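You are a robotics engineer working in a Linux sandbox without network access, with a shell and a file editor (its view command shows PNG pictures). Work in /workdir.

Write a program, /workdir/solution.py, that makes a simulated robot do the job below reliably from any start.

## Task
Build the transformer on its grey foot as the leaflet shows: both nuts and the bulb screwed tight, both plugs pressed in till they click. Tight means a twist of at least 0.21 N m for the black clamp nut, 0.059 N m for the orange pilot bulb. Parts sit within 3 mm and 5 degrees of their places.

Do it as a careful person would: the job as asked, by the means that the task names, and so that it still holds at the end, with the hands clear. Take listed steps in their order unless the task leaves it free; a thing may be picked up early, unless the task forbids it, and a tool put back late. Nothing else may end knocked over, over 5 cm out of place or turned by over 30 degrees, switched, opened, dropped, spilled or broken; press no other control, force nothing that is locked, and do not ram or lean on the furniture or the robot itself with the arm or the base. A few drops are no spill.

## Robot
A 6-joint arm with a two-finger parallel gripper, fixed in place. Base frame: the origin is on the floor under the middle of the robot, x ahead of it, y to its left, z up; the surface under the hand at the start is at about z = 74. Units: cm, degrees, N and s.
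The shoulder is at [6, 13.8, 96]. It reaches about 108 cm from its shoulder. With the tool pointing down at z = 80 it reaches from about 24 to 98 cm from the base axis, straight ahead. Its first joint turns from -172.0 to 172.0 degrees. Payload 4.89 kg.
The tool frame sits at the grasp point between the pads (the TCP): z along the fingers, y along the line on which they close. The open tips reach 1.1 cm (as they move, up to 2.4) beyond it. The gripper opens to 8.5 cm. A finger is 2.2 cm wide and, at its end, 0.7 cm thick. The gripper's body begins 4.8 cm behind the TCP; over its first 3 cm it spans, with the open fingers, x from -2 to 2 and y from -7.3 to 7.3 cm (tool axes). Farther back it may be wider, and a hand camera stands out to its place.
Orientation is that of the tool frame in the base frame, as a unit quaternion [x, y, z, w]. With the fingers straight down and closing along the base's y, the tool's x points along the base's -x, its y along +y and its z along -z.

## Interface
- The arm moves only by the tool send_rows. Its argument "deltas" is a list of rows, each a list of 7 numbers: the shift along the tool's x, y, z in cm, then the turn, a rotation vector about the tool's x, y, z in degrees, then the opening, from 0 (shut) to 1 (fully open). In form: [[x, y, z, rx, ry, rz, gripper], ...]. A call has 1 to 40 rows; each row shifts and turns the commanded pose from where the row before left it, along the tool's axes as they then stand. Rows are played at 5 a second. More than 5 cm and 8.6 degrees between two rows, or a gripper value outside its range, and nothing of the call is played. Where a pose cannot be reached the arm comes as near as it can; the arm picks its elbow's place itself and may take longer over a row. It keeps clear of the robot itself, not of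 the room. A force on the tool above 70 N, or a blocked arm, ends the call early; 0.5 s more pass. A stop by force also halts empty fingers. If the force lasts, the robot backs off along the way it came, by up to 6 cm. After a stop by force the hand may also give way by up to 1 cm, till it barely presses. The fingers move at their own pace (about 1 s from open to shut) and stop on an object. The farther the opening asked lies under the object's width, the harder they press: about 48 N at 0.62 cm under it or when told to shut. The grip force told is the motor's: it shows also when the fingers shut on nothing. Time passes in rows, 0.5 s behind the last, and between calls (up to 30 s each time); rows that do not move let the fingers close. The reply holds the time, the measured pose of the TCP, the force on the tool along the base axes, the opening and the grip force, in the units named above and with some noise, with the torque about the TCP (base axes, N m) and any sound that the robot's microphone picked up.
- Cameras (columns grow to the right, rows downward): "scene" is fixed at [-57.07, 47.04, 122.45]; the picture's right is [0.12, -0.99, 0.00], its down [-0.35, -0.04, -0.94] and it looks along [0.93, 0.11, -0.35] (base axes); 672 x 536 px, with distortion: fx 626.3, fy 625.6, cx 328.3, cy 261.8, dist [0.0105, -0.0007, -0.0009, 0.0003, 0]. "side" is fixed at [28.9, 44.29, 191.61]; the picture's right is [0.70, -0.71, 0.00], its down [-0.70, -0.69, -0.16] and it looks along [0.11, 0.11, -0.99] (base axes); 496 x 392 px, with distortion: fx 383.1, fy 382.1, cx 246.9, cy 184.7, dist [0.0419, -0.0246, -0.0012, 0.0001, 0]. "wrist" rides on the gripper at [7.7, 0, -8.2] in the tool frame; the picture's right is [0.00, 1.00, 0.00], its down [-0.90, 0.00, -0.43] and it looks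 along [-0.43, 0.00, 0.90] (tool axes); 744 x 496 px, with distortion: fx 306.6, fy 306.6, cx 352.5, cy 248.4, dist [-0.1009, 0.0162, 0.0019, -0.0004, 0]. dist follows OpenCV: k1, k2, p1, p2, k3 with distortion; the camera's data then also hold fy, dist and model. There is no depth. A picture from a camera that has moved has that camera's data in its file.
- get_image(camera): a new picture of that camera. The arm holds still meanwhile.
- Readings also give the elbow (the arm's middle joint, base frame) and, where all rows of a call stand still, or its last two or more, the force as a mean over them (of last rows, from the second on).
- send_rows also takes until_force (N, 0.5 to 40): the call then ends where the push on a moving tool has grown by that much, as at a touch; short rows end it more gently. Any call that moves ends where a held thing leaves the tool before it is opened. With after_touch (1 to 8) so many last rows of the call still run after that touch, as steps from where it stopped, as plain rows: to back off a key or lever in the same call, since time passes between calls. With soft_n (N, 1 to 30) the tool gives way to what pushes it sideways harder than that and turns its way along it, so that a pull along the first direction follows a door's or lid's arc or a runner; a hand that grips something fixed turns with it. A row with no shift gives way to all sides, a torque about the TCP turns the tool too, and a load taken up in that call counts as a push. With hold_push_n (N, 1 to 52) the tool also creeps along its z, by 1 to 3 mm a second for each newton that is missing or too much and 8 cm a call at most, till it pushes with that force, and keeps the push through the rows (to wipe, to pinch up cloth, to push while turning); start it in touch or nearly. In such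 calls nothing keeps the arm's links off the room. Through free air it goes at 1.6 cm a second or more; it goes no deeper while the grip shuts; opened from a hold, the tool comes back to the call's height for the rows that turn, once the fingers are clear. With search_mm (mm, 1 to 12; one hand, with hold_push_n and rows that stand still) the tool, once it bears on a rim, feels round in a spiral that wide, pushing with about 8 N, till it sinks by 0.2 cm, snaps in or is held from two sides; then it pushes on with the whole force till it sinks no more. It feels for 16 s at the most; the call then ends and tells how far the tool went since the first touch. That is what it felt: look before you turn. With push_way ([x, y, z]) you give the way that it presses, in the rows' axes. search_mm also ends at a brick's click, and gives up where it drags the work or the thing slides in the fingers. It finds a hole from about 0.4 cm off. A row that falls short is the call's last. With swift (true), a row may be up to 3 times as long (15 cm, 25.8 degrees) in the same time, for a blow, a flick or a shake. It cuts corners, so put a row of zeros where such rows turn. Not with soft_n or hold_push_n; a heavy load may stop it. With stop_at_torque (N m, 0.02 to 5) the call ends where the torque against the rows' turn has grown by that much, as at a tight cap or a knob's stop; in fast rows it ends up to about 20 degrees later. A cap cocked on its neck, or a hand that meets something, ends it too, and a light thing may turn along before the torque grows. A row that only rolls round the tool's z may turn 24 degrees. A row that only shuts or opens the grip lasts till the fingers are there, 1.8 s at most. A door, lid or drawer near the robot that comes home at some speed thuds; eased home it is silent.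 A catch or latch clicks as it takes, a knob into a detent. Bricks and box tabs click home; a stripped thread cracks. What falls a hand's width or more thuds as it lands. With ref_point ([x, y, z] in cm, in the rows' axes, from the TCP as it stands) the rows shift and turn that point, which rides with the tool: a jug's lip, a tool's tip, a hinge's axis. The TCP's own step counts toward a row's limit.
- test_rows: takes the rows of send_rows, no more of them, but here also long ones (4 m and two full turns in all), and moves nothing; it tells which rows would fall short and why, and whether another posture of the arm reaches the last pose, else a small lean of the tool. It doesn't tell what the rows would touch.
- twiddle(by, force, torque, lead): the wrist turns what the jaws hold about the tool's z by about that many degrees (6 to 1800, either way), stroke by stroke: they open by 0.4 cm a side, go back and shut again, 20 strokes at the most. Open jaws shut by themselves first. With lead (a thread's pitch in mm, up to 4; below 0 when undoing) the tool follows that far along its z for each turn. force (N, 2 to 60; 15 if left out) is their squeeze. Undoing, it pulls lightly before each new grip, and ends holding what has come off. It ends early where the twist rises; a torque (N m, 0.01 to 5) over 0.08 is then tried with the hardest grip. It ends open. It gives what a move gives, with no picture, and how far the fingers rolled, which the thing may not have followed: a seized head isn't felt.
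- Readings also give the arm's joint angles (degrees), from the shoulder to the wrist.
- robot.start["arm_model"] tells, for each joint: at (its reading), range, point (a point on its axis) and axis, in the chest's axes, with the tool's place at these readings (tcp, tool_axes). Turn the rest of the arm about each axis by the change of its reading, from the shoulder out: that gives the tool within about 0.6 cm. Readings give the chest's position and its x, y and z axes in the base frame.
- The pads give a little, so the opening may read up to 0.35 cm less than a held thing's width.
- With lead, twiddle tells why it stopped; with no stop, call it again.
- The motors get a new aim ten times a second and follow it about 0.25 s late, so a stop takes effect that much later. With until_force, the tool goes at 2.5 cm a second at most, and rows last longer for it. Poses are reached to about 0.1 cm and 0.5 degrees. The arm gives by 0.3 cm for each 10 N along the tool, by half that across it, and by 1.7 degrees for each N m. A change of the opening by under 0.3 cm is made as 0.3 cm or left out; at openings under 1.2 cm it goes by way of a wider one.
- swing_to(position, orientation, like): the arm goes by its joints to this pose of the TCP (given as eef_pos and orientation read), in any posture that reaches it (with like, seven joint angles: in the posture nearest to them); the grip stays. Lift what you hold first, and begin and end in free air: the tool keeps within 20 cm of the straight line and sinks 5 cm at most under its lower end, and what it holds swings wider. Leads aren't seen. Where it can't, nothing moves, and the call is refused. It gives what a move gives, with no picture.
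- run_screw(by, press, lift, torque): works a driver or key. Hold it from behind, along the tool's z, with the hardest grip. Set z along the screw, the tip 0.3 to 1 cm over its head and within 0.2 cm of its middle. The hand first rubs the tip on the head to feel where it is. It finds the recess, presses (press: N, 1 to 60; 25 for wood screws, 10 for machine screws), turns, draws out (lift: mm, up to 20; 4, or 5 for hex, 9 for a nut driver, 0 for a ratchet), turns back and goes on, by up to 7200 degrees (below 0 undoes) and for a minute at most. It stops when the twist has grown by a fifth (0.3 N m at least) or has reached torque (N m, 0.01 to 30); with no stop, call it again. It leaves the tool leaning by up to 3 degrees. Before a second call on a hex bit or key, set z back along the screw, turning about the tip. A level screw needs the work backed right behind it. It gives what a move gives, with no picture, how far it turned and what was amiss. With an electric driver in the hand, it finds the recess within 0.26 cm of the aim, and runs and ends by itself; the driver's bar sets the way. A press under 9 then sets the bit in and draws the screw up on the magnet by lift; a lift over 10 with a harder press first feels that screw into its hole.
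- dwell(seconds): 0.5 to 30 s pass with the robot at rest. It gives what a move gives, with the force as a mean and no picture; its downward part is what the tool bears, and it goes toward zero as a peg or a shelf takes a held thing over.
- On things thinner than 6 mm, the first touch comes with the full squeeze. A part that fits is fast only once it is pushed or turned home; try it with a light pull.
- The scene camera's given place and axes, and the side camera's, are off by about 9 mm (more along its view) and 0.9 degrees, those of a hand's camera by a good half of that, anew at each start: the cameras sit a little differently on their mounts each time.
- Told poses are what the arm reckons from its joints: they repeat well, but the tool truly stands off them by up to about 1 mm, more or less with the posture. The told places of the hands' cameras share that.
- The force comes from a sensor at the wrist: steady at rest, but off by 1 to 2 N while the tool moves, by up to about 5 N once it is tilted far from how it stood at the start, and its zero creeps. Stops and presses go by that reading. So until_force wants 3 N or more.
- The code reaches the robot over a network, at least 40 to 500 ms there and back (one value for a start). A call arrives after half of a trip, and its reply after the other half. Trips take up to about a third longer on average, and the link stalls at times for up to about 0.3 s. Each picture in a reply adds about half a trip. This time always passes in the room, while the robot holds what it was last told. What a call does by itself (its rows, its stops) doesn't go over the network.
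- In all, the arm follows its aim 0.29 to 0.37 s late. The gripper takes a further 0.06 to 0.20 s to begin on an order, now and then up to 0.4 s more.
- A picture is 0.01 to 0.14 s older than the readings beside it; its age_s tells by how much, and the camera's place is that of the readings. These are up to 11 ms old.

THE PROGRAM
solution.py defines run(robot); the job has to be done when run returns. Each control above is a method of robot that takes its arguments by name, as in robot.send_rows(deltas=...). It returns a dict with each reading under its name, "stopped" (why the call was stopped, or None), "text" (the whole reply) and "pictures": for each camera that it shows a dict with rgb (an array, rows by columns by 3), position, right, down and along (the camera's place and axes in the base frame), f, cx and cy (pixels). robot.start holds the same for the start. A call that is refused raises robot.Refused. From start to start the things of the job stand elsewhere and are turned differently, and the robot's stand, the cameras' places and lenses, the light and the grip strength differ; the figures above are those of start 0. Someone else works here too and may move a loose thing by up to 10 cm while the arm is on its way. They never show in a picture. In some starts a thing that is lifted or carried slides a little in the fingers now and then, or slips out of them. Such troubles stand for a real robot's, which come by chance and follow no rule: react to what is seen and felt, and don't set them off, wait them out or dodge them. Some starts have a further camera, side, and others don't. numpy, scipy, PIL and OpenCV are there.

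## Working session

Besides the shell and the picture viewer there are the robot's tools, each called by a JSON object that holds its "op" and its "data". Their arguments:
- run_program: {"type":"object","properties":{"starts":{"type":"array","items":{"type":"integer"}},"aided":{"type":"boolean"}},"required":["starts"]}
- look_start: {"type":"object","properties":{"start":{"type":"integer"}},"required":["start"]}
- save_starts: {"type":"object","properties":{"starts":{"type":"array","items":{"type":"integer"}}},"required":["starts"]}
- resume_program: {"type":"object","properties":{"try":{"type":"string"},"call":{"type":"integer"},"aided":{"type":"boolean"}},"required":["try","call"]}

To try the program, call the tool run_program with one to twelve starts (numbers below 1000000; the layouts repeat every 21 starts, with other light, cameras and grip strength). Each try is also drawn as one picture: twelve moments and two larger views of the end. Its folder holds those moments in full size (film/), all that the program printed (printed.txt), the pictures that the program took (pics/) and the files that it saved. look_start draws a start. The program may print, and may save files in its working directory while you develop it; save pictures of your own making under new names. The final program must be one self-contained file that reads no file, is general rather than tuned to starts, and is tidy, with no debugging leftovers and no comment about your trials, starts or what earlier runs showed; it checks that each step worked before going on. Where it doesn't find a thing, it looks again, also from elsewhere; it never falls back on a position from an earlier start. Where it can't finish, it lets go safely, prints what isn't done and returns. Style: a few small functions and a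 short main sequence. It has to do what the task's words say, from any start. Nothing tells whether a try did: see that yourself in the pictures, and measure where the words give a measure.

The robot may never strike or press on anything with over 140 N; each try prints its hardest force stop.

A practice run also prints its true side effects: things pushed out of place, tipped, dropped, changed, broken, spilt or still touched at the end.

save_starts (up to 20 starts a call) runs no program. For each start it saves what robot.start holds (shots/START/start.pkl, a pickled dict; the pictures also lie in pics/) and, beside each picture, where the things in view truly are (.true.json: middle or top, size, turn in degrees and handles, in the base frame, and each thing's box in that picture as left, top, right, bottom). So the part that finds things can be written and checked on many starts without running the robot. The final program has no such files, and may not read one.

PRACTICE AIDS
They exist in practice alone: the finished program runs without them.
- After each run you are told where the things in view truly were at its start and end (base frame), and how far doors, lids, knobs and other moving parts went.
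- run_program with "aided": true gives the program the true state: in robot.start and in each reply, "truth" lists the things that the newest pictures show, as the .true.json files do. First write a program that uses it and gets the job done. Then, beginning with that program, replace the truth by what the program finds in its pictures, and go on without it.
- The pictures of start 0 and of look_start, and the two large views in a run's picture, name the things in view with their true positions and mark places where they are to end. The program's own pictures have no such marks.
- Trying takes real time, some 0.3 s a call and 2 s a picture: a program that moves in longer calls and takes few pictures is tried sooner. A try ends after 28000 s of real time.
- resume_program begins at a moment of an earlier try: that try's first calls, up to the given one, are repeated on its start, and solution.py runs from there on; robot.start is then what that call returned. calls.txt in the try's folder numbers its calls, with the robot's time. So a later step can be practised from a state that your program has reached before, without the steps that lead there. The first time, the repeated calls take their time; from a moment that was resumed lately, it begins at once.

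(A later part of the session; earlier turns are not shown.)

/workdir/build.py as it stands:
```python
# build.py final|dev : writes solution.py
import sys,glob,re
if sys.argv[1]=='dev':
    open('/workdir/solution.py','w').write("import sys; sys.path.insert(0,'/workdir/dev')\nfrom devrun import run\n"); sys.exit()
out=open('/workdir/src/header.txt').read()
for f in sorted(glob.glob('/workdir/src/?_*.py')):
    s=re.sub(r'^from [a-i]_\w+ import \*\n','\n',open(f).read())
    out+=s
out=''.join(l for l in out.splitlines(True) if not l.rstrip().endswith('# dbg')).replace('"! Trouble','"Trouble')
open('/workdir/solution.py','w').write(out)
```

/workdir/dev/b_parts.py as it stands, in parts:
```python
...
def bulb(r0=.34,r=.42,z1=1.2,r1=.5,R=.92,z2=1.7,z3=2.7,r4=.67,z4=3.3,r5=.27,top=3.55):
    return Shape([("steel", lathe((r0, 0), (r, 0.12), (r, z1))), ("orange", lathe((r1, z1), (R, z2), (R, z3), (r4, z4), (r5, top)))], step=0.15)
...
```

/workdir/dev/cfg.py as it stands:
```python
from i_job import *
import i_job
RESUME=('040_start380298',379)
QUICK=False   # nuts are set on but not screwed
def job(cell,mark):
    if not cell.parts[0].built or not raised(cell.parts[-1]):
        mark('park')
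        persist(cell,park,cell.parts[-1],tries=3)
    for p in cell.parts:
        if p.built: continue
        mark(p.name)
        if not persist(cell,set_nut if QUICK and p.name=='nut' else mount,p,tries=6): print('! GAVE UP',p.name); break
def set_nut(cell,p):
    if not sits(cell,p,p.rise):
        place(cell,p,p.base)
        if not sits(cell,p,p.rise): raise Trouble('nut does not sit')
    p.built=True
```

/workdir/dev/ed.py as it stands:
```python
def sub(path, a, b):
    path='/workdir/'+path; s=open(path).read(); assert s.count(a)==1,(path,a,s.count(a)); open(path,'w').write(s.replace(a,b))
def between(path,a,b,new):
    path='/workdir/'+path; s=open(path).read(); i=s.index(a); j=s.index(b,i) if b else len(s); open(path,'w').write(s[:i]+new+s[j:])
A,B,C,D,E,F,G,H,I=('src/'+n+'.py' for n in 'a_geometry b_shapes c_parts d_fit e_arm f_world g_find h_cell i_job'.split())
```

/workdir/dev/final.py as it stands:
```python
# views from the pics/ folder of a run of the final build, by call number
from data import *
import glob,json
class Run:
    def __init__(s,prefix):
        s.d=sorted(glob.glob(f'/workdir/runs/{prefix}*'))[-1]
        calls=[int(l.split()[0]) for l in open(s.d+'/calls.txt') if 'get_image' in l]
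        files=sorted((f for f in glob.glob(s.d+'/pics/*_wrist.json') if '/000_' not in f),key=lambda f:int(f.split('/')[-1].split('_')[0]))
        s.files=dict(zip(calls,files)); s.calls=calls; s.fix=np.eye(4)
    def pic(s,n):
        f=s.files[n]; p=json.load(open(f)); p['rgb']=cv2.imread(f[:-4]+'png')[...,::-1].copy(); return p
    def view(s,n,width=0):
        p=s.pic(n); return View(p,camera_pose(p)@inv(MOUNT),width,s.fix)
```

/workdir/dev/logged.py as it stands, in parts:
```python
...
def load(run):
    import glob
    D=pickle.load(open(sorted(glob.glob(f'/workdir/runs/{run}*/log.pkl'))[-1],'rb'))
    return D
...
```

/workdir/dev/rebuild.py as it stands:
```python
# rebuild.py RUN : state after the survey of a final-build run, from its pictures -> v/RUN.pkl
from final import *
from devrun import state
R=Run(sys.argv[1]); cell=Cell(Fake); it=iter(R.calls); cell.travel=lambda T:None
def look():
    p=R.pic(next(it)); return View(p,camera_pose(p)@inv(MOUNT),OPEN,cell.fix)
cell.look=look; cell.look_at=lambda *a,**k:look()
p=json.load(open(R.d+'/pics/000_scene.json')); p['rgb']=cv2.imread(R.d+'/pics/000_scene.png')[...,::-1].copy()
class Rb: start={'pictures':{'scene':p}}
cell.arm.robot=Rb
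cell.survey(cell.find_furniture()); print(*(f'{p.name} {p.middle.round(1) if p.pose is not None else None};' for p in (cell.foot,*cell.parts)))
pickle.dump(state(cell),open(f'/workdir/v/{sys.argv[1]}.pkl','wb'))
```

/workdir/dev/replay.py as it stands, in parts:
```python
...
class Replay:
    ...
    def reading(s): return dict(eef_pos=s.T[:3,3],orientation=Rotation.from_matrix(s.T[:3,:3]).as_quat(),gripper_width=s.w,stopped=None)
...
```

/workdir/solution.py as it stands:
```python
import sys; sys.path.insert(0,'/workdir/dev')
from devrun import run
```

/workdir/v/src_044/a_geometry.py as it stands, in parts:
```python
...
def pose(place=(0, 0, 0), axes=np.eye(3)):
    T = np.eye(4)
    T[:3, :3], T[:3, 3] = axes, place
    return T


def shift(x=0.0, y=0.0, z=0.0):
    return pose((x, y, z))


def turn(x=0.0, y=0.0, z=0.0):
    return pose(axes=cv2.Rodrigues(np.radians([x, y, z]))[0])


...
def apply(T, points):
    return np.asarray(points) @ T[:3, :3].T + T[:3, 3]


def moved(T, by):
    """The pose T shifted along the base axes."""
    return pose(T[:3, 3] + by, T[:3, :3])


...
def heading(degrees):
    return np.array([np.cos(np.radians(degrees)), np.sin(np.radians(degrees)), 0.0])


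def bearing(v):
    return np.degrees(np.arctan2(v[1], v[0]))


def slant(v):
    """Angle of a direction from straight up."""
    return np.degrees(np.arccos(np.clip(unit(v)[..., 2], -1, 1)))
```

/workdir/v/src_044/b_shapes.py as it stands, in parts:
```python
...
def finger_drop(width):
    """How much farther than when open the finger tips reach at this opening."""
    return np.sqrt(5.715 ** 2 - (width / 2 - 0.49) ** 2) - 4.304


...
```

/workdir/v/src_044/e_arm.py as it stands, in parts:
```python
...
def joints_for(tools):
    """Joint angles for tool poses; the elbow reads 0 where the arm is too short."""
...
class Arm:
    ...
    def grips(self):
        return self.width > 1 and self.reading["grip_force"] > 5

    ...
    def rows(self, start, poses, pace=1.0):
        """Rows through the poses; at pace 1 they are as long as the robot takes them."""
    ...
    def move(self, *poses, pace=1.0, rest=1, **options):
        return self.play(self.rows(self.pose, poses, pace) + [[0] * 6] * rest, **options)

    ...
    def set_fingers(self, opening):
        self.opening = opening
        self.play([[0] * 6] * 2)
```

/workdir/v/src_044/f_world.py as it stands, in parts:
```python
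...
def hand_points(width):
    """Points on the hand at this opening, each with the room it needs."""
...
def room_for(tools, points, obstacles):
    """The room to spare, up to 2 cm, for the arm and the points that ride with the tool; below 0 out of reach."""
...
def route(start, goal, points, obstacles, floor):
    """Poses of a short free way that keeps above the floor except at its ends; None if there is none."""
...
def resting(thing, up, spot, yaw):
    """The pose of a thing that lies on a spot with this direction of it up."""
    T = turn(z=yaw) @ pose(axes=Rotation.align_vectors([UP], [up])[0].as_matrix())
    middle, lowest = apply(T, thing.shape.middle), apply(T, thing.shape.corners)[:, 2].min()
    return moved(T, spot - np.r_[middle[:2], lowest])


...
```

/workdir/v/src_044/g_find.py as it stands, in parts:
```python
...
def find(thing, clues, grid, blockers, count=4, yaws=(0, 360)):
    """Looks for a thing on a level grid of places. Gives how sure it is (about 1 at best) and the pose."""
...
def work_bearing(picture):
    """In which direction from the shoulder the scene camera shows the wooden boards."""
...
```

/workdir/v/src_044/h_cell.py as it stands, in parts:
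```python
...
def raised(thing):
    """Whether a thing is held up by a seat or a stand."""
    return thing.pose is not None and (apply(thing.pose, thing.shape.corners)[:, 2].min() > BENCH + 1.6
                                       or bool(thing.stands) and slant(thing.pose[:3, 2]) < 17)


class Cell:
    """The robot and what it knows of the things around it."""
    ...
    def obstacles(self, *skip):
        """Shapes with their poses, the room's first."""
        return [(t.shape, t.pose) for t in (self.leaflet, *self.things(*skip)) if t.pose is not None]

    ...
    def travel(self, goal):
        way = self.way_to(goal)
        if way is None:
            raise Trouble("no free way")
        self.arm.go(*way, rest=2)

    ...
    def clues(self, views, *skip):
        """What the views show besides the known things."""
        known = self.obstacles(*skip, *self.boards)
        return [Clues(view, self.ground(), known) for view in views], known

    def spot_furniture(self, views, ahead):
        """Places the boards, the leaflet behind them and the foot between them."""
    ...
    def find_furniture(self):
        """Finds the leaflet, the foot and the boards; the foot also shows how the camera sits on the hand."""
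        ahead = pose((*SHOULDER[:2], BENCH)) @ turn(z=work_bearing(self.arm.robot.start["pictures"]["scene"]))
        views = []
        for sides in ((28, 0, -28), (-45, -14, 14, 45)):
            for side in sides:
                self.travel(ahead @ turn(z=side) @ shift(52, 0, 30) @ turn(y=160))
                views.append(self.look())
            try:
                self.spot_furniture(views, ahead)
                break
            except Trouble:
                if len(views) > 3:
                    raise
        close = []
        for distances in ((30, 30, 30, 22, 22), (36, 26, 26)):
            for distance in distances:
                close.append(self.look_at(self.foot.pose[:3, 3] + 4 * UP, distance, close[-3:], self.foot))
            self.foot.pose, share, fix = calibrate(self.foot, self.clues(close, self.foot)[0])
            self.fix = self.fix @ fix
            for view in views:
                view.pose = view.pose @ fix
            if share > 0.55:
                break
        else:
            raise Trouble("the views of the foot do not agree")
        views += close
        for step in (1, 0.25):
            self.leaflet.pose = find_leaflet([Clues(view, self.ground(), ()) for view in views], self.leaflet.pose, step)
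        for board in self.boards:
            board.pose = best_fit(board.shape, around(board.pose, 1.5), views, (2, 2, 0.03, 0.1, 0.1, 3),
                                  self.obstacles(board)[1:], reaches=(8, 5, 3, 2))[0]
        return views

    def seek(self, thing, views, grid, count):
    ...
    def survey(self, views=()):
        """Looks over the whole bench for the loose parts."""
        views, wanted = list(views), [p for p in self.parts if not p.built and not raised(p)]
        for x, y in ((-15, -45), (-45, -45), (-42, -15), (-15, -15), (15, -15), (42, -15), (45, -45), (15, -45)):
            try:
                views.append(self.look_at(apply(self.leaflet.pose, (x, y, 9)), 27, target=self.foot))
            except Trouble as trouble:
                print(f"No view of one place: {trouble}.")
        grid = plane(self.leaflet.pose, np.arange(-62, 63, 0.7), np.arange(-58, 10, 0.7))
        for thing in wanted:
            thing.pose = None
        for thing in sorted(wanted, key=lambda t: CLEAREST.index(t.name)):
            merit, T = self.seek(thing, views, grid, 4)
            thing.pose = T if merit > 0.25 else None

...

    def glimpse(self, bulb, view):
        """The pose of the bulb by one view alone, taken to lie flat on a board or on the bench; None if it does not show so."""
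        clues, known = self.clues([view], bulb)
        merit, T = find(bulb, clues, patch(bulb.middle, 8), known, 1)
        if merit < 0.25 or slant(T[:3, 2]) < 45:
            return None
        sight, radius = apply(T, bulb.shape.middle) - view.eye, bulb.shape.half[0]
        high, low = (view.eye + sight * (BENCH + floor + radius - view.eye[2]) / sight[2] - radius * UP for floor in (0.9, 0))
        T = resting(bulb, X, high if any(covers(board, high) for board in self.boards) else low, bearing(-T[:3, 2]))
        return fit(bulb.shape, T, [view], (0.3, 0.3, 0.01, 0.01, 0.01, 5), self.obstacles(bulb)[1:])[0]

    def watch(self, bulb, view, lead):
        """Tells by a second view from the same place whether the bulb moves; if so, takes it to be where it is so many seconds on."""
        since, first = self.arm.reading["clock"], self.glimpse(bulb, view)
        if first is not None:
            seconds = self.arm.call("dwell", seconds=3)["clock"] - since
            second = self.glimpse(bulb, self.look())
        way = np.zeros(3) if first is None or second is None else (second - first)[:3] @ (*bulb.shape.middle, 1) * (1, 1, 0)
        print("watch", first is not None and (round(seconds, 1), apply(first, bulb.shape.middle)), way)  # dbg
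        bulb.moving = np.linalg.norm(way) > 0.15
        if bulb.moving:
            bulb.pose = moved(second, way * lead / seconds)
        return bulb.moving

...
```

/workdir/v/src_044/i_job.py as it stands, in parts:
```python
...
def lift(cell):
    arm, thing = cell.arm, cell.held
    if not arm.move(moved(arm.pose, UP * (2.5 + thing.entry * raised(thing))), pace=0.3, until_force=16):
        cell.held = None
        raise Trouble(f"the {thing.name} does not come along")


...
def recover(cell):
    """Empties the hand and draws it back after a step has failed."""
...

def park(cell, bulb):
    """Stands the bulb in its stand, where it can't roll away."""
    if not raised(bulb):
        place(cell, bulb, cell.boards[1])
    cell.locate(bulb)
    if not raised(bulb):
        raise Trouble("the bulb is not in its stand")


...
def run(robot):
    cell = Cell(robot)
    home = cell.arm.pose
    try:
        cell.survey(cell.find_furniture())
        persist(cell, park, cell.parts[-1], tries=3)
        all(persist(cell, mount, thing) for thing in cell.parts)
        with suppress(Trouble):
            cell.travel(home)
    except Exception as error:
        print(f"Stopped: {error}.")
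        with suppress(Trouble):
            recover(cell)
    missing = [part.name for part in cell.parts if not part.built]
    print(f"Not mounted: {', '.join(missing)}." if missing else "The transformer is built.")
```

```bash
cd /workdir/dev; cat > t.py <<'EOF'
from ed import *
sub(H,'''        """Finds the leaflet, the foot and the boards; the foot also shows how the camera sits on the hand."""''',
      '''        """Finds the leaflet, the foot and the boards roughly; gives the views."""''')
sub(H,'''                self.spot_furniture(views, ahead)
                break
            except Trouble:
                if len(views) > 3:
                    raise
        close = []
''','''                self.spot_furniture(views, ahead)
                return views
            except Trouble:
                if len(views) > 3:
                    raise

    def measure_furniture(self, views):
        """Measures them closely; the foot also shows how the camera sits on the hand. Adds to the views."""
        close = []
''')
sub(H,'''reaches=(8, 5, 3, 2))[0]
        return views
''','''reaches=(8, 5, 3, 2))[0]
''')
sub(H,'if not p.built and not raised(p)]','if not (p.built or p is self.held or raised(p))]')
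sub(H,'''    def glimpse(self, bulb, view):''','''    def glimpse(self, bulb, view, least=0.25):''')
sub(H,'''        if merit < 0.25 or slant(T[:3, 2]) < 45:''','''        print("   glimpse", round(merit, 2))  # dbg
        if merit < least or slant(T[:3, 2]) < 45:''')
sub(H,'''    def watch(self, bulb, view, lead):''','''    def watch(self, bulb, view, lead, least=0.25):''')
sub(H,'''self.arm.reading["clock"], self.glimpse(bulb, view)''','''self.arm.reading["clock"], self.glimpse(bulb, view, least)''')
sub(I,'''def park(cell, bulb):''','''def reach_out(cell, bulb):
    """The leaning tool pose, as little stretched as may be, that has the bulb's glass between the finger tips."""
    corner, tip = apply(bulb.pose, GLASS * UP) - 0.72 * UP, shift(1.1, 0, -1.1 - 0.94 * finger_drop(1.8))
    tools = np.array([pose(corner) @ turn(z=bearing(corner - SHOULDER) + way) @ turn(y=-lean) @ turn(x=180) @ tip
                      for way in range(-30, 31, 10) for lean in range(40, 61, 5)])
    rooms = np.min([room_for(tools, hand_points(width), cell.obstacles(bulb)) for width in (1.8, 6)], axis=0)
    print("   reach", np.hypot(*(corner - SHOULDER)[:2]).round(1), rooms.max().round(2), divmod(np.argmax(50 * rooms.clip(max=0) + joints_for(tools @ shift(z=-3))[:, 2]), 5))  # dbg
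    return tools[np.argmax(50 * rooms.clip(max=0) + joints_for(tools @ shift(z=-3))[:, 2])]


def snatch(cell, bulb, views):
    """Takes up the bulb at once if it is rolling at the end of the arm's reach. It turns to fit the fingers."""
    arm, (clues, known) = cell.arm, cell.clues(views, bulb)
    bearings = bearing(cell.leaflet.pose[:3, 3] - SHOULDER) + np.arange(-60, 60, 0.4)
    rim = np.array([[r * heading(b) + (*SHOULDER[:2], BENCH) for b in bearings] for r in np.arange(96, 110, 0.7)])
    merit, bulb.pose = find(bulb, clues, rim, known, 3)
    print("far bulb", round(merit, 2), bulb.pose is not None and bulb.middle)  # dbg
    if merit < 0.22 or np.hypot(*(bulb.middle - SHOULDER)[:2]) < 97:
        bulb.pose = None
        return
    for _ in range(3):
        arm.opening = 6
        cell.travel(moved(reach_out(cell, bulb) @ shift(z=-APPROACH), 6 * UP))
        if not cell.watch(bulb, cell.look(), 5, least=0.5):
            break
        tool = reach_out(cell, bulb)
        arm.go(tool @ shift(z=-2.5))
        arm.move(tool, until_force=8)
        arm.set_fingers(1.8 - bulb.squeeze)
        if arm.grips():
            axis = np.cross(tool[:3, 1], np.cross(bulb.pose[:3, 2], tool[:3, 1]))
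            cell.held, bulb.moving = bulb, False
            cell.gripped = cell.in_hand = inv(tool) @ resting(bulb, X, bulb.middle - bulb.shape.half[0] * UP, bearing(-axis))
            return lift(cell)
    arm.opening, bulb.pose = OPEN, None


def look_round(cell):
    """Finds all things, and meanwhile keeps hold of a bulb that was about to roll away."""
    views = cell.find_furniture()
    try:
        snatch(cell, cell.parts[-1], views)
        cell.measure_furniture(views)
    except Trouble as trouble:
        print(f"! Trouble: {trouble}.")
        recover(cell)
        cell.arm.set_fingers(OPEN)
        cell.measure_furniture(views)
    cell.survey(views)
    if cell.held:
        recover(cell)


def park(cell, bulb):''')
sub(I,'cell.survey(cell.find_furniture())\n        persist','look_round(cell)\n        persist')
sub('dev/devrun.py','cell.survey(cell.find_furniture());','look_round(cell);')
sub('dev/rebuild.py','cell.survey(cell.find_furniture());','V=cell.find_furniture(); cell.measure_furniture(V); cell.survey(V);')
sub('dev/cfg.py','def job(cell,mark):','PARK_ONLY=True\ndef job(cell,mark):')
sub('dev/cfg.py','    for p in cell.parts:\n','    for p in cell.parts*(not PARK_ONLY):\n')
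EOF
python t.py; cat > t.py <<'EOF'
from final import *
from i_job import *
import time
R=Run('044_start98669'); cell=Cell(Fake); bulb=cell.parts[-1]
p=json.load(open(R.d+'/pics/000_scene.json')); p['rgb']=cv2.imread(R.d+'/pics/000_scene.png')[...,::-1].copy()
ahead=pose((*SHOULDER[:2],BENCH))@turn(z=work_bearing(p))
V=[R.view(c,OPEN) for c in R.calls[:3]]; cell.spot_furniture(V,ahead); print(cell.boards[1].pose[:3,3],bearing(cell.boards[1].pose[:3,0]))
for t in (10,25,30,35,40,45,50,55,60,70):
    p=np.array([74.2,78.2,BENCH])+t*np.array([0.1405,-0.016,0])
    bulb.pose=resting(bulb,X,p,82); t0=time.process_time(); T=reach_out(cell,bulb); t1=time.process_time()
    way=route(V[-1].tool,moved(T@shift(z=-5),6*UP),hand_points(8.5),cell.obstacles(),BENCH+9.3)
    print(t,joints_for(T),'cpu %.2f %.2f'%(t1-t0,time.process_time()-t1),way and len(cell.arm.rows(V[-1].tool,way)))
EOF
OMP_NUM_THREADS=1 python t.py
```

```text
[69.52 58.4  74.  ] 11.39005788304015
   reach 104.2 -0.1 (np.int64(6), np.int64(3))
10 [ 32.24  86.25  27.04 158.11  53.97 149.38] cpu 0.03 0.04 20
   reach 105.5 -0.1 (np.int64(5), np.int64(3))
25 [ 33.42  86.9   26.57 163.36  62.91 159.01] cpu 0.01 0.03 21
   reach 105.9 0.05 (np.int64(5), np.int64(3))
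30 [ 33.18  88.15  23.86 161.92  62.96 159.06] cpu 0.01 0.03 21
   reach 106.3 0.05 (np.int64(4), np.int64(3))
35 [ 35.15  87.57  25.66 166.28  72.58 167.31] cpu 0.01 0.03 22
   reach 106.7 0.05 (np.int64(4), np.int64(3))
40 [ 34.9   88.88  22.81 164.75  72.62 167.34] cpu 0.01 0.03 22
   reach 107.2 0.05 (np.int64(4), np.int64(3))
45 [ 34.66  90.4   19.53 163.    72.67 167.38] cpu 0.01 0.03 22
   reach 107.6 0.05 (np.int64(4), np.int64(3))
50 [ 34.42  92.26  15.54 160.88  72.71 167.41] cpu 0.01 0.03 22
   reach 108.0 -0.23 (np.int64(4), np.int64(3))
55 [ 34.18  94.84  10.06 157.99  72.76 167.45] cpu 0.00 0.03 22
   reach 108.5 -1.0 (np.int64(3), np.int64(4))
60 [ 36.16  97.74   7.76 165.2   82.27 175.51] cpu 0.00 0.26 None
   reach 109.4 -1.0 (np.int64(3), np.int64(4))
70 [ 35.67 101.35   0.   161.05  82.35 175.55] cpu 0.00 0.26 None
```

```bash
cd /workdir/dev; cat > t.py <<'EOF'
from ed import *
between(I,'    rooms = np.min([room_for(tools, hand_points(width), cell.obstacles(bulb)) for width in (1.8, 6)]','\n\ndef snatch','''    lack = sum(room_for(tools @ shift(z=-back), hand_points(width), cell.obstacles(bulb)).clip(max=0)
               for back, width in ((0, 1.8), (0, 6), (APPROACH, 6)))
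    print("   reach", np.hypot(*(corner - SHOULDER)[:2]).round(1), corner, lack.max().round(2), divmod(int(np.argmax(50 * lack + joints_for(tools @ shift(z=-3))[:, 2])), 5))  # dbg
    return tools[np.argmax(50 * lack + joints_for(tools @ shift(z=-3))[:, 2])]
''')
EOF
python t.py; cd ..; python build.py dev; python -c "
import random; r=random.SystemRandom(); print([r.randrange(5,47000)*21+k for k in [11]*8+[4,16,18,12]])"
```

```text
[969434, 788624, 940538, 586415, 773420, 877055, 163349, 532445, 81652, 21730, 678444, 826299]
```

{"op": "run_program", "data": {"starts": [969434,788624,940538,586415,773420,877055,81652,21730,678444]}}

```text
start 969434: the program ran to its end; ended at 196 s after 76 calls; force stops 0; side effects: none; picture: runs/045_start969434/film.png
truly, at the start (base frame, cm): transformer foot middle [35.8, 57.5, 81.3], turned -68.0 degrees; iron core middle [6.9, 45.2, 78.8], turned -3.0 degrees; blue coil middle [-9.8, 39.3, 77.1], turned 38.0 degrees; red coil middle [63.5, 63.8, 77.5], turned 116.0 degrees; iron yoke middle [26.4, 37.1, 75.0], turned 158.0 degrees; rubber saddle middle [16.2, 54.1, 75.2], turned 37.0 degrees; clamp bar middle [2.7, 69.6, 76.2], turned -1.0 degrees; black clamp nut middle [81.7, 48.3, 75.7], turned -16.0 degrees; black clamp nut middle [73.5, 60.7, 75.7], turned -151.0 degrees; yellow link plug middle [78.1, 46.5, 75.8], turned 21.0 degrees; white bulb holder middle [69.9, 50.9, 75.8], turned -151.0 degrees; orange pilot bulb middle [74.2, 78.2, 74.9], turned 77.0 degrees; left transformer parts board middle [2.5, 57.6, 74.8], turned -1.0 degrees
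truly, at the end (base frame, cm): transformer foot middle [35.8, 57.5, 81.3], turned -68.0 degrees; iron core middle [6.9, 45.2, 78.8], turned -3.0 degrees; blue coil middle [-9.8, 39.3, 77.1], turned 38.0 degrees; red coil middle [63.4, 64.2, 77.5], turned 111.0 degrees; iron yoke middle [26.4, 37.1, 75.0], turned 158.0 degrees; rubber saddle middle [16.2, 54.1, 75.2], turned 37.0 degrees; clamp bar middle [2.7, 69.6, 76.2], turned -1.0 degrees; black clamp nut middle [81.7, 48.3, 75.7], turned -16.0 degrees; black clamp nut middle [73.5, 60.7, 75.7], turned -151.0 degrees; yellow link plug middle [78.1, 46.5, 75.8], turned 21.0 degrees; white bulb holder middle [69.8, 50.9, 75.8], turned -151.0 degrees; orange pilot bulb middle [77.0, 53.9, 76.7], turned -68.0 degrees; right transformer parts board middle [68.5, 58.3, 75.2], turned 12.0 degrees

start 788624: the program ran to its end; ended at 279 s after 118 calls; force stops 0; side effects: none; picture: runs/045_start788624/film.png
truly, at the start (base frame, cm): transformer foot middle [35.8, 57.5, 81.3], turned -68.0 degrees; iron core middle [6.9, 45.2, 78.8], turned -3.0 degrees; blue coil middle [-9.8, 39.3, 77.1], turned 38.0 degrees; red coil middle [63.5, 63.8, 77.5], turned 116.0 degrees; iron yoke middle [26.4, 37.1, 75.0], turned 158.0 degrees; rubber saddle middle [16.2, 54.1, 75.2], turned 37.0 degrees; clamp bar middle [2.7, 69.6, 76.2], turned -1.0 degrees; black clamp nut middle [81.7, 48.3, 75.7], turned -16.0 degrees; black clamp nut middle [73.5, 60.7, 75.7], turned -151.0 degrees; yellow link plug middle [78.1, 46.5, 75.8], turned 21.0 degrees; white bulb holder middle [69.9, 50.9, 75.8], turned -151.0 degrees; orange pilot bulb middle [74.2, 78.2, 74.9], turned 77.0 degrees; left transformer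 parts board middle [2.5, 57.6, 74.8], turned -1.0 degrees
truly, at the end (base frame, cm): transformer foot middle [35.8, 57.5, 81.3], turned -68.0 degrees; iron core middle [6.9, 45.2, 78.8], turned -3.0 degrees; blue coil middle [-9.8, 39.3, 77.1], turned 38.0 degrees; red coil middle [63.5, 64.7, 77.5], turned 107.0 degrees; iron yoke middle [26.4, 37.1, 75.0], turned 158.0 degrees; rubber saddle middle [16.2, 54.1, 75.2], turned 37.0 degrees; clamp bar middle [2.7, 69.6, 76.2], turned -1.0 degrees; black clamp nut middle [81.6, 48.3, 75.7], turned -16.0 degrees; black clamp nut middle [73.5, 60.6, 75.7], turned -151.0 degrees; yellow link plug middle [78.1, 46.5, 75.8], turned 21.0 degrees; white bulb holder middle [69.8, 50.9, 75.8], turned -151.0 degrees; orange pilot bulb middle [77.0, 53.9, 76.7], turned 171.0 degrees; right transformer parts board middle [68.5, 58.3, 75.2], turned 11.0 degrees

start 940538: the program ran to its end; ended at 185 s after 79 calls; force stops 0; side effects: none; picture: runs/045_start940538/film.png
truly, at the start (base frame, cm): transformer foot middle [35.8, 57.5, 81.3], turned -68.0 degrees; iron core middle [6.9, 45.2, 78.8], turned -3.0 degrees; blue coil middle [-9.8, 39.3, 77.1], turned 38.0 degrees; red coil middle [63.5, 63.8, 77.5], turned 116.0 degrees; iron yoke middle [26.4, 37.1, 75.0], turned 158.0 degrees; rubber saddle middle [16.2, 54.1, 75.2], turned 37.0 degrees; clamp bar middle [2.7, 69.6, 76.2], turned -1.0 degrees; black clamp nut middle [81.7, 48.3, 75.7], turned -16.0 degrees; black clamp nut middle [73.5, 60.7, 75.7], turned -151.0 degrees; yellow link plug middle [78.1, 46.5, 75.8], turned 21.0 degrees; white bulb holder middle [69.9, 50.9, 75.8], turned -151.0 degrees; orange pilot bulb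 middle [74.2, 78.2, 74.9], turned 77.0 degrees; left transformer parts board middle [2.5, 57.6, 74.8], turned -1.0 degrees; transformer leaflet middle [38.0, 83.1, 87.3], turned 0.0 degrees
truly, at the end (base frame, cm): transformer foot middle [35.8, 57.5, 81.3], turned -68.0 degrees; iron core middle [6.9, 45.2, 78.8], turned -3.0 degrees; blue coil middle [-9.8, 39.3, 77.1], turned 38.0 degrees; red coil middle [63.8, 64.8, 77.5], turned 114.0 degrees; iron yoke middle [26.4, 37.1, 75.0], turned 158.0 degrees; rubber saddle middle [16.2, 54.1, 75.2], turned 37.0 degrees; clamp bar middle [2.7, 69.6, 76.2], turned -1.0 degrees; black clamp nut middle [82.4, 49.4, 75.7], turned -14.0 degrees; black clamp nut middle [73.9, 61.5, 75.7], turned -149.0 degrees; yellow link plug middle [78.9, 47.5, 75.8], turned 23.0 degrees; white bulb holder middle [70.5, 51.6, 75.8], turned -149.0 degrees; orange pilot bulb middle [77.6, 54.9, 76.7], turned -66.0 degrees; right transformer parts board middle [69.0, 59.0, 75.2], turned 13.0 degrees; transformer leaflet middle [38.0, 83.1, 87.3], turned 0.0 degrees

start 586415: the program ran to its end; ended at 563 s after 226 calls; force stops 0; side effects: none; picture: runs/045_start586415/film.png
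truly, at the start (base frame, cm): transformer foot middle [35.8, 57.5, 81.3], turned -68.0 degrees; iron core middle [6.9, 45.2, 78.8], turned -3.0 degrees; blue coil middle [-9.8, 39.3, 77.1], turned 38.0 degrees; red coil middle [63.5, 63.8, 77.5], turned 116.0 degrees; iron yoke middle [26.4, 37.1, 75.0], turned 158.0 degrees; rubber saddle middle [16.2, 54.1, 75.2], turned 37.0 degrees; clamp bar middle [2.7, 69.6, 76.2], turned -1.0 degrees; black clamp nut middle [81.7, 48.3, 75.7], turned -16.0 degrees; black clamp nut middle [73.5, 60.7, 75.7], turned -151.0 degrees; yellow link plug middle [78.1, 46.5, 75.8], turned 21.0 degrees; white bulb holder middle [69.9, 50.9, 75.8], turned -151.0 degrees; orange pilot bulb middle [74.2, 78.2, 74.9], turned 77.0 degrees; left transformer parts board middle [2.5, 57.6, 74.8], turned -1.0 degrees
truly, at the end (base frame, cm): transformer foot middle [35.8, 57.5, 81.3], turned -68.0 degrees; iron core middle [6.9, 45.2, 78.8], turned -3.0 degrees; blue coil middle [-9.8, 39.3, 77.1], turned 38.0 degrees; red coil middle [63.5, 63.8, 77.5], turned 116.0 degrees; iron yoke middle [26.4, 37.1, 75.0], turned 158.0 degrees; rubber saddle middle [16.2, 54.1, 75.2], turned 37.0 degrees; clamp bar middle [2.7, 69.6, 76.2], turned -1.0 degrees; black clamp nut middle [81.7, 48.3, 75.7], turned -16.0 degrees; black clamp nut middle [73.5, 60.7, 75.7], turned -151.0 degrees; yellow link plug middle [78.1, 46.5, 75.8], turned 21.0 degrees; white bulb holder middle [69.9, 50.9, 75.8], turned -151.0 degrees; orange pilot bulb middle [102.9, 64.7, 74.9], turned 76.0 degrees; left transformer parts board middle [2.5, 57.6, 74.8], turned -1.0 degrees; transformer leaflet middle [38.0, 83.1, 87.3], turned 0.0 degrees
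! Trouble: there is no way to take the bulb.
! Trouble: the bulb is not to be found.
! Trouble: the bulb is not to be found.

start 773420: the program ran to its end; ended at 276 s after 121 calls; force stops 0; side effects: none; picture: runs/045_start773420/film.png
truly, at the start (base frame, cm): transformer foot middle [35.8, 57.5, 81.3], turned -68.0 degrees; iron core middle [6.9, 45.2, 78.8], turned -3.0 degrees; blue coil middle [-9.8, 39.3, 77.1], turned 38.0 degrees; red coil middle [63.5, 63.8, 77.5], turned 116.0 degrees; iron yoke middle [26.4, 37.1, 75.0], turned 158.0 degrees; rubber saddle middle [16.2, 54.1, 75.2], turned 37.0 degrees; clamp bar middle [2.7, 69.6, 76.2], turned -1.0 degrees; black clamp nut middle [81.7, 48.3, 75.7], turned -16.0 degrees; black clamp nut middle [73.5, 60.7, 75.7], turned -151.0 degrees; yellow link plug middle [78.1, 46.5, 75.8], turned 21.0 degrees; white bulb holder middle [69.9, 50.9, 75.8], turned -151.0 degrees; orange pilot bulb middle [74.1, 78.2, 74.9], turned 77.0 degrees
truly, at the end (base frame, cm): transformer foot middle [35.8, 57.5, 81.3], turned -68.0 degrees; iron core middle [6.9, 45.2, 78.8], turned -3.0 degrees; blue coil middle [-9.8, 39.3, 77.1], turned 38.0 degrees; red coil middle [64.1, 65.1, 77.5], turned 108.0 degrees; iron yoke middle [26.4, 37.1, 75.0], turned 158.0 degrees; rubber saddle middle [16.2, 54.1, 75.2], turned 37.0 degrees; clamp bar middle [2.7, 69.6, 76.2], turned -1.0 degrees; black clamp nut middle [81.7, 48.3, 75.7], turned -16.0 degrees; black clamp nut middle [73.5, 60.7, 75.7], turned -151.0 degrees; yellow link plug middle [78.1, 46.5, 75.8], turned 21.0 degrees; white bulb holder middle [69.9, 50.9, 75.8], turned -151.0 degrees; orange pilot bulb middle [77.0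, 80.1, 74.9], turned -95.0 degrees; right transformer parts board middle [68.6, 58.3, 75.2], turned 12.0 degrees; transformer leaflet middle [38.0, 83.1, 87.3], turned 0.0 degrees
! Trouble: there is no way to take the bulb.
! Trouble: there is no way to take the bulb.
! Trouble: there is no way to take the bulb.

start 877055: the program ran to its end; ended at 256 s after 97 calls; force stops 0; side effects: none; picture: runs/045_start877055/film.png
truly, at the start (base frame, cm): transformer foot middle [35.8, 57.5, 81.3], turned -68.0 degrees; iron core middle [6.9, 45.2, 78.8], turned -3.0 degrees; blue coil middle [-9.8, 39.3, 77.1], turned 38.0 degrees; red coil middle [63.5, 63.8, 77.5], turned 116.0 degrees; iron yoke middle [26.4, 37.1, 75.0], turned 158.0 degrees; rubber saddle middle [16.2, 54.1, 75.2], turned 37.0 degrees; clamp bar middle [2.7, 69.6, 76.2], turned -1.0 degrees; black clamp nut middle [81.7, 48.3, 75.7], turned -16.0 degrees; black clamp nut middle [73.5, 60.7, 75.7], turned -151.0 degrees; yellow link plug middle [78.1, 46.5, 75.8], turned 21.0 degrees; white bulb holder middle [69.9, 50.9, 75.8], turned -151.0 degrees; orange pilot bulb middle [74.2, 78.2, 74.9], turned 77.0 degrees; left transformer parts board middle [2.5, 57.6, 74.8], turned -1.0 degrees; blue t-shirt middle [-36.5, 35.7, 78.4], its own corners (two of the hem, then the upper outer ends) [[-37.7, 42.7, 74.1], [-37.3, 21.6, 74.9], [-42.7, 30.4, 74.1], [-41.6, 34.2, 74.1]], the middle of its top edge [-43.8, 28.7, 74.1], 14% lying open
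truly, at the end (base frame, cm): transformer foot middle [35.8, 57.5, 81.3], turned -68.0 degrees; iron core middle [6.9, 45.2, 78.8], turned -3.0 degrees; blue coil middle [-9.8, 39.3, 77.1], turned 38.0 degrees; red coil middle [63.5, 64.7, 77.5], turned 113.0 degrees; iron yoke middle [26.4, 37.1, 75.0], turned 158.0 degrees; rubber saddle middle [16.2, 54.1, 75.2], turned 37.0 degrees; clamp bar middle [2.7, 69.6, 76.2], turned -1.0 degrees; black clamp nut middle [81.9, 49.1, 75.7], turned -15.0 degrees; black clamp nut middle [73.6, 61.3, 75.7], turned -150.0 degrees; yellow link plug middle [78.4, 47.2, 75.8], turned 22.0 degrees; white bulb holder middle [70.1, 51.5, 75.8], turned -150.0 degrees; orange pilot bulb middle [77.3, 54.6, 76.7], turned -94.0 degrees; right transformer parts board middle [68.7, 59.0, 75.2], turned 12.0 degrees; transformer leaflet middle [38.0, 83.1, 87.3], turned 0.0 degrees

start 81652: the program ran to its end; ended at 153 s after 62 calls; force stops 0; side effects: none; picture: runs/045_start81652/film.png
truly, at the start (base frame, cm): transformer foot middle [48.0, 57.8, 81.3], turned 0.0 degrees; iron core middle [15.4, 44.5, 78.8], turned 119.0 degrees; blue coil middle [27.5, 57.8, 77.1], turned -165.0 degrees; red coil middle [84.9, 66.9, 77.5], turned -153.0 degrees; iron yoke middle [3.7, 51.8, 75.9], turned 158.0 degrees; rubber saddle middle [34.4, 40.7, 74.7], turned -115.0 degrees; clamp bar middle [10.5, 70.5, 76.2], turned 9.0 degrees; black clamp nut middle [49.7, 44.7, 74.8], turned 156.0 degrees; black clamp nut middle [64.4, 61.6, 74.8], turned 54.0 degrees; yellow link plug middle [65.5, 52.8, 74.9], turned 95.0 degrees; white bulb holder middle [94.5, 56.0, 75.8], turned 158.0 degrees; orange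 pilot bulb middle [70.6, 54.4, 75.8], turned 72.0 degrees; left transformer parts board middle [12.3, 58.6, 74.8], turned 9.0 degrees
truly, at the end (base frame, cm): transformer foot middle [48.0, 57.8, 81.3], turned 0.0 degrees; iron core middle [15.4, 44.5, 78.8], turned 119.0 degrees; blue coil middle [27.5, 57.8, 77.1], turned -165.0 degrees; red coil middle [84.9, 66.9, 77.5], turned -153.0 degrees; iron yoke middle [3.7, 51.8, 75.9], turned 158.0 degrees; rubber saddle middle [34.4, 40.7, 74.7], turned -115.0 degrees; clamp bar middle [10.5, 70.5, 76.2], turned 9.0 degrees; black clamp nut middle [49.7, 44.7, 74.8], turned 156.0 degrees; black clamp nut middle [64.4, 61.6, 74.8], turned 54.0 degrees; yellow link plug middle [65.5, 52.8, 74.9], turned 95.0 degrees; white bulb holder middle [94.5, 56.0, 75.8], turned 158.0 degrees; orange pilot bulb middle [90.6, 50.0, 76.7], turned -159.0 degrees; right transformer parts board middle [82.8, 55.6, 75.2], turned 3.0 degrees

start 21730: the program ran to its end; ended at 142 s after 62 calls; force stops 0; side effects: none; picture: runs/045_start21730/film.png
truly, at the start (base frame, cm): transformer foot middle [41.8, 58.9, 81.3], turned -14.0 degrees; iron core middle [-1.1, 57.1, 78.8], turned 130.0 degrees; blue coil middle [18.0, 32.9, 76.6], turned 76.0 degrees; red coil middle [96.3, 49.6, 76.6], turned 70.0 degrees; iron yoke middle [34.4, 37.7, 75.0], turned 70.0 degrees; rubber saddle middle [24.9, 63.7, 74.7], turned -130.0 degrees; clamp bar middle [8.2, 70.6, 76.2], turned 7.0 degrees; black clamp nut middle [63.1, 62.2, 75.0], turned 47.0 degrees; black clamp nut middle [85.8, 67.3, 75.7], turned -174.0 degrees; yellow link plug middle [66.6, 53.3, 75.8], turned 23.0 degrees; white bulb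 holder middle [62.2, 57.4, 75.4], turned -178.0 degrees; orange pilot bulb middle [59.2, 53.6, 74.9], turned 118.0 degrees
truly, at the end (base frame, cm): transformer foot middle [41.8, 58.9, 81.3], turned -14.0 degrees; iron core middle [-1.1, 57.1, 78.8], turned 130.0 degrees; blue coil middle [18.0, 32.9, 76.6], turned 76.0 degrees; red coil middle [96.3, 49.6, 76.6], turned 70.0 degrees; iron yoke middle [34.4, 37.7, 75.0], turned 70.0 degrees; rubber saddle middle [24.9, 63.7, 74.7], turned -130.0 degrees; clamp bar middle [8.2, 70.6, 76.2], turned 7.0 degrees; black clamp nut middle [63.1, 62.2, 75.0], turned 47.0 degrees; black clamp nut middle [85.8, 67.3, 75.7], turned -174.0 degrees; yellow link plug middle [66.6, 53.3, 75.8], turned 23.0 degrees; white bulb holder middle [62.2, 57.4, 75.4], turned -178.0 degrees; orange pilot bulb middle [82.9, 46.7, 76.7], turned -148.0 degrees; right transformer parts board middle [76.0, 53.4, 75.2], turned -5.0 degrees

start 678444: the program ran to its end; ended at 154 s after 60 calls; force stops 0; side effects: none; picture: runs/045_start678444/film.png
truly, at the start (base frame, cm): transformer foot middle [70.4, 11.0, 81.3], turned -176.0 degrees; iron core middle [56.6, 33.6, 78.8], turned -51.0 degrees; blue coil middle [96.3, 40.0, 76.6], turned 52.0 degrees; red coil middle [48.9, -40.8, 77.2], turned -79.0 degrees; iron yoke middle [57.0, 44.9, 75.9], turned -144.0 degrees; rubber saddle middle [41.7, 13.1, 74.7], turned -168.0 degrees; clamp bar middle [73.2, 47.5, 76.2], turned -59.0 degrees; black clamp nut middle [73.8, -39.1, 75.7], turned 157.0 degrees; black clamp nut middle [68.1, -7.1, 74.8], turned -12.0 degrees; yellow link plug middle [77.8, -44.8, 74.9], turned 161.0 degrees; white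 bulb holder middle [75.5, -13.7, 74.9], turned 104.0 degrees; orange pilot bulb middle [60.6, -28.6, 75.8], turned -86.0 degrees; right transformer parts board middle [66.6, -28.8, 75.2], turned -88.0 degrees
truly, at the end (base frame, cm): transformer foot middle [70.4, 11.0, 81.3], turned -176.0 degrees; iron core middle [56.6, 33.6, 78.8], turned -51.0 degrees; blue coil middle [96.3, 40.0, 76.6], turned 52.0 degrees; red coil middle [48.9, -40.7, 77.2], turned -79.0 degrees; iron yoke middle [57.0, 44.9, 75.9], turned -144.0 degrees; rubber saddle middle [41.7, 13.1, 74.7], turned -168.0 degrees; clamp bar middle [73.2, 47.5, 76.2], turned -59.0 degrees; black clamp nut middle [73.8, -39.1, 75.7], turned 157.0 degrees; black clamp nut middle [68.1, -7.1, 74.8], turned -12.0 degrees; yellow link plug middle [77.8, -44.8, 74.9], turned 161.0 degrees; white bulb holder middle [75.5, -13.7, 74.9], turned 104.0 degrees; orange pilot bulb middle [60.8, -36.4, 76.7], turned 120.0 degrees; right transformer parts board middle [66.6, -28.7, 75.2], turned -88.0 degrees
```

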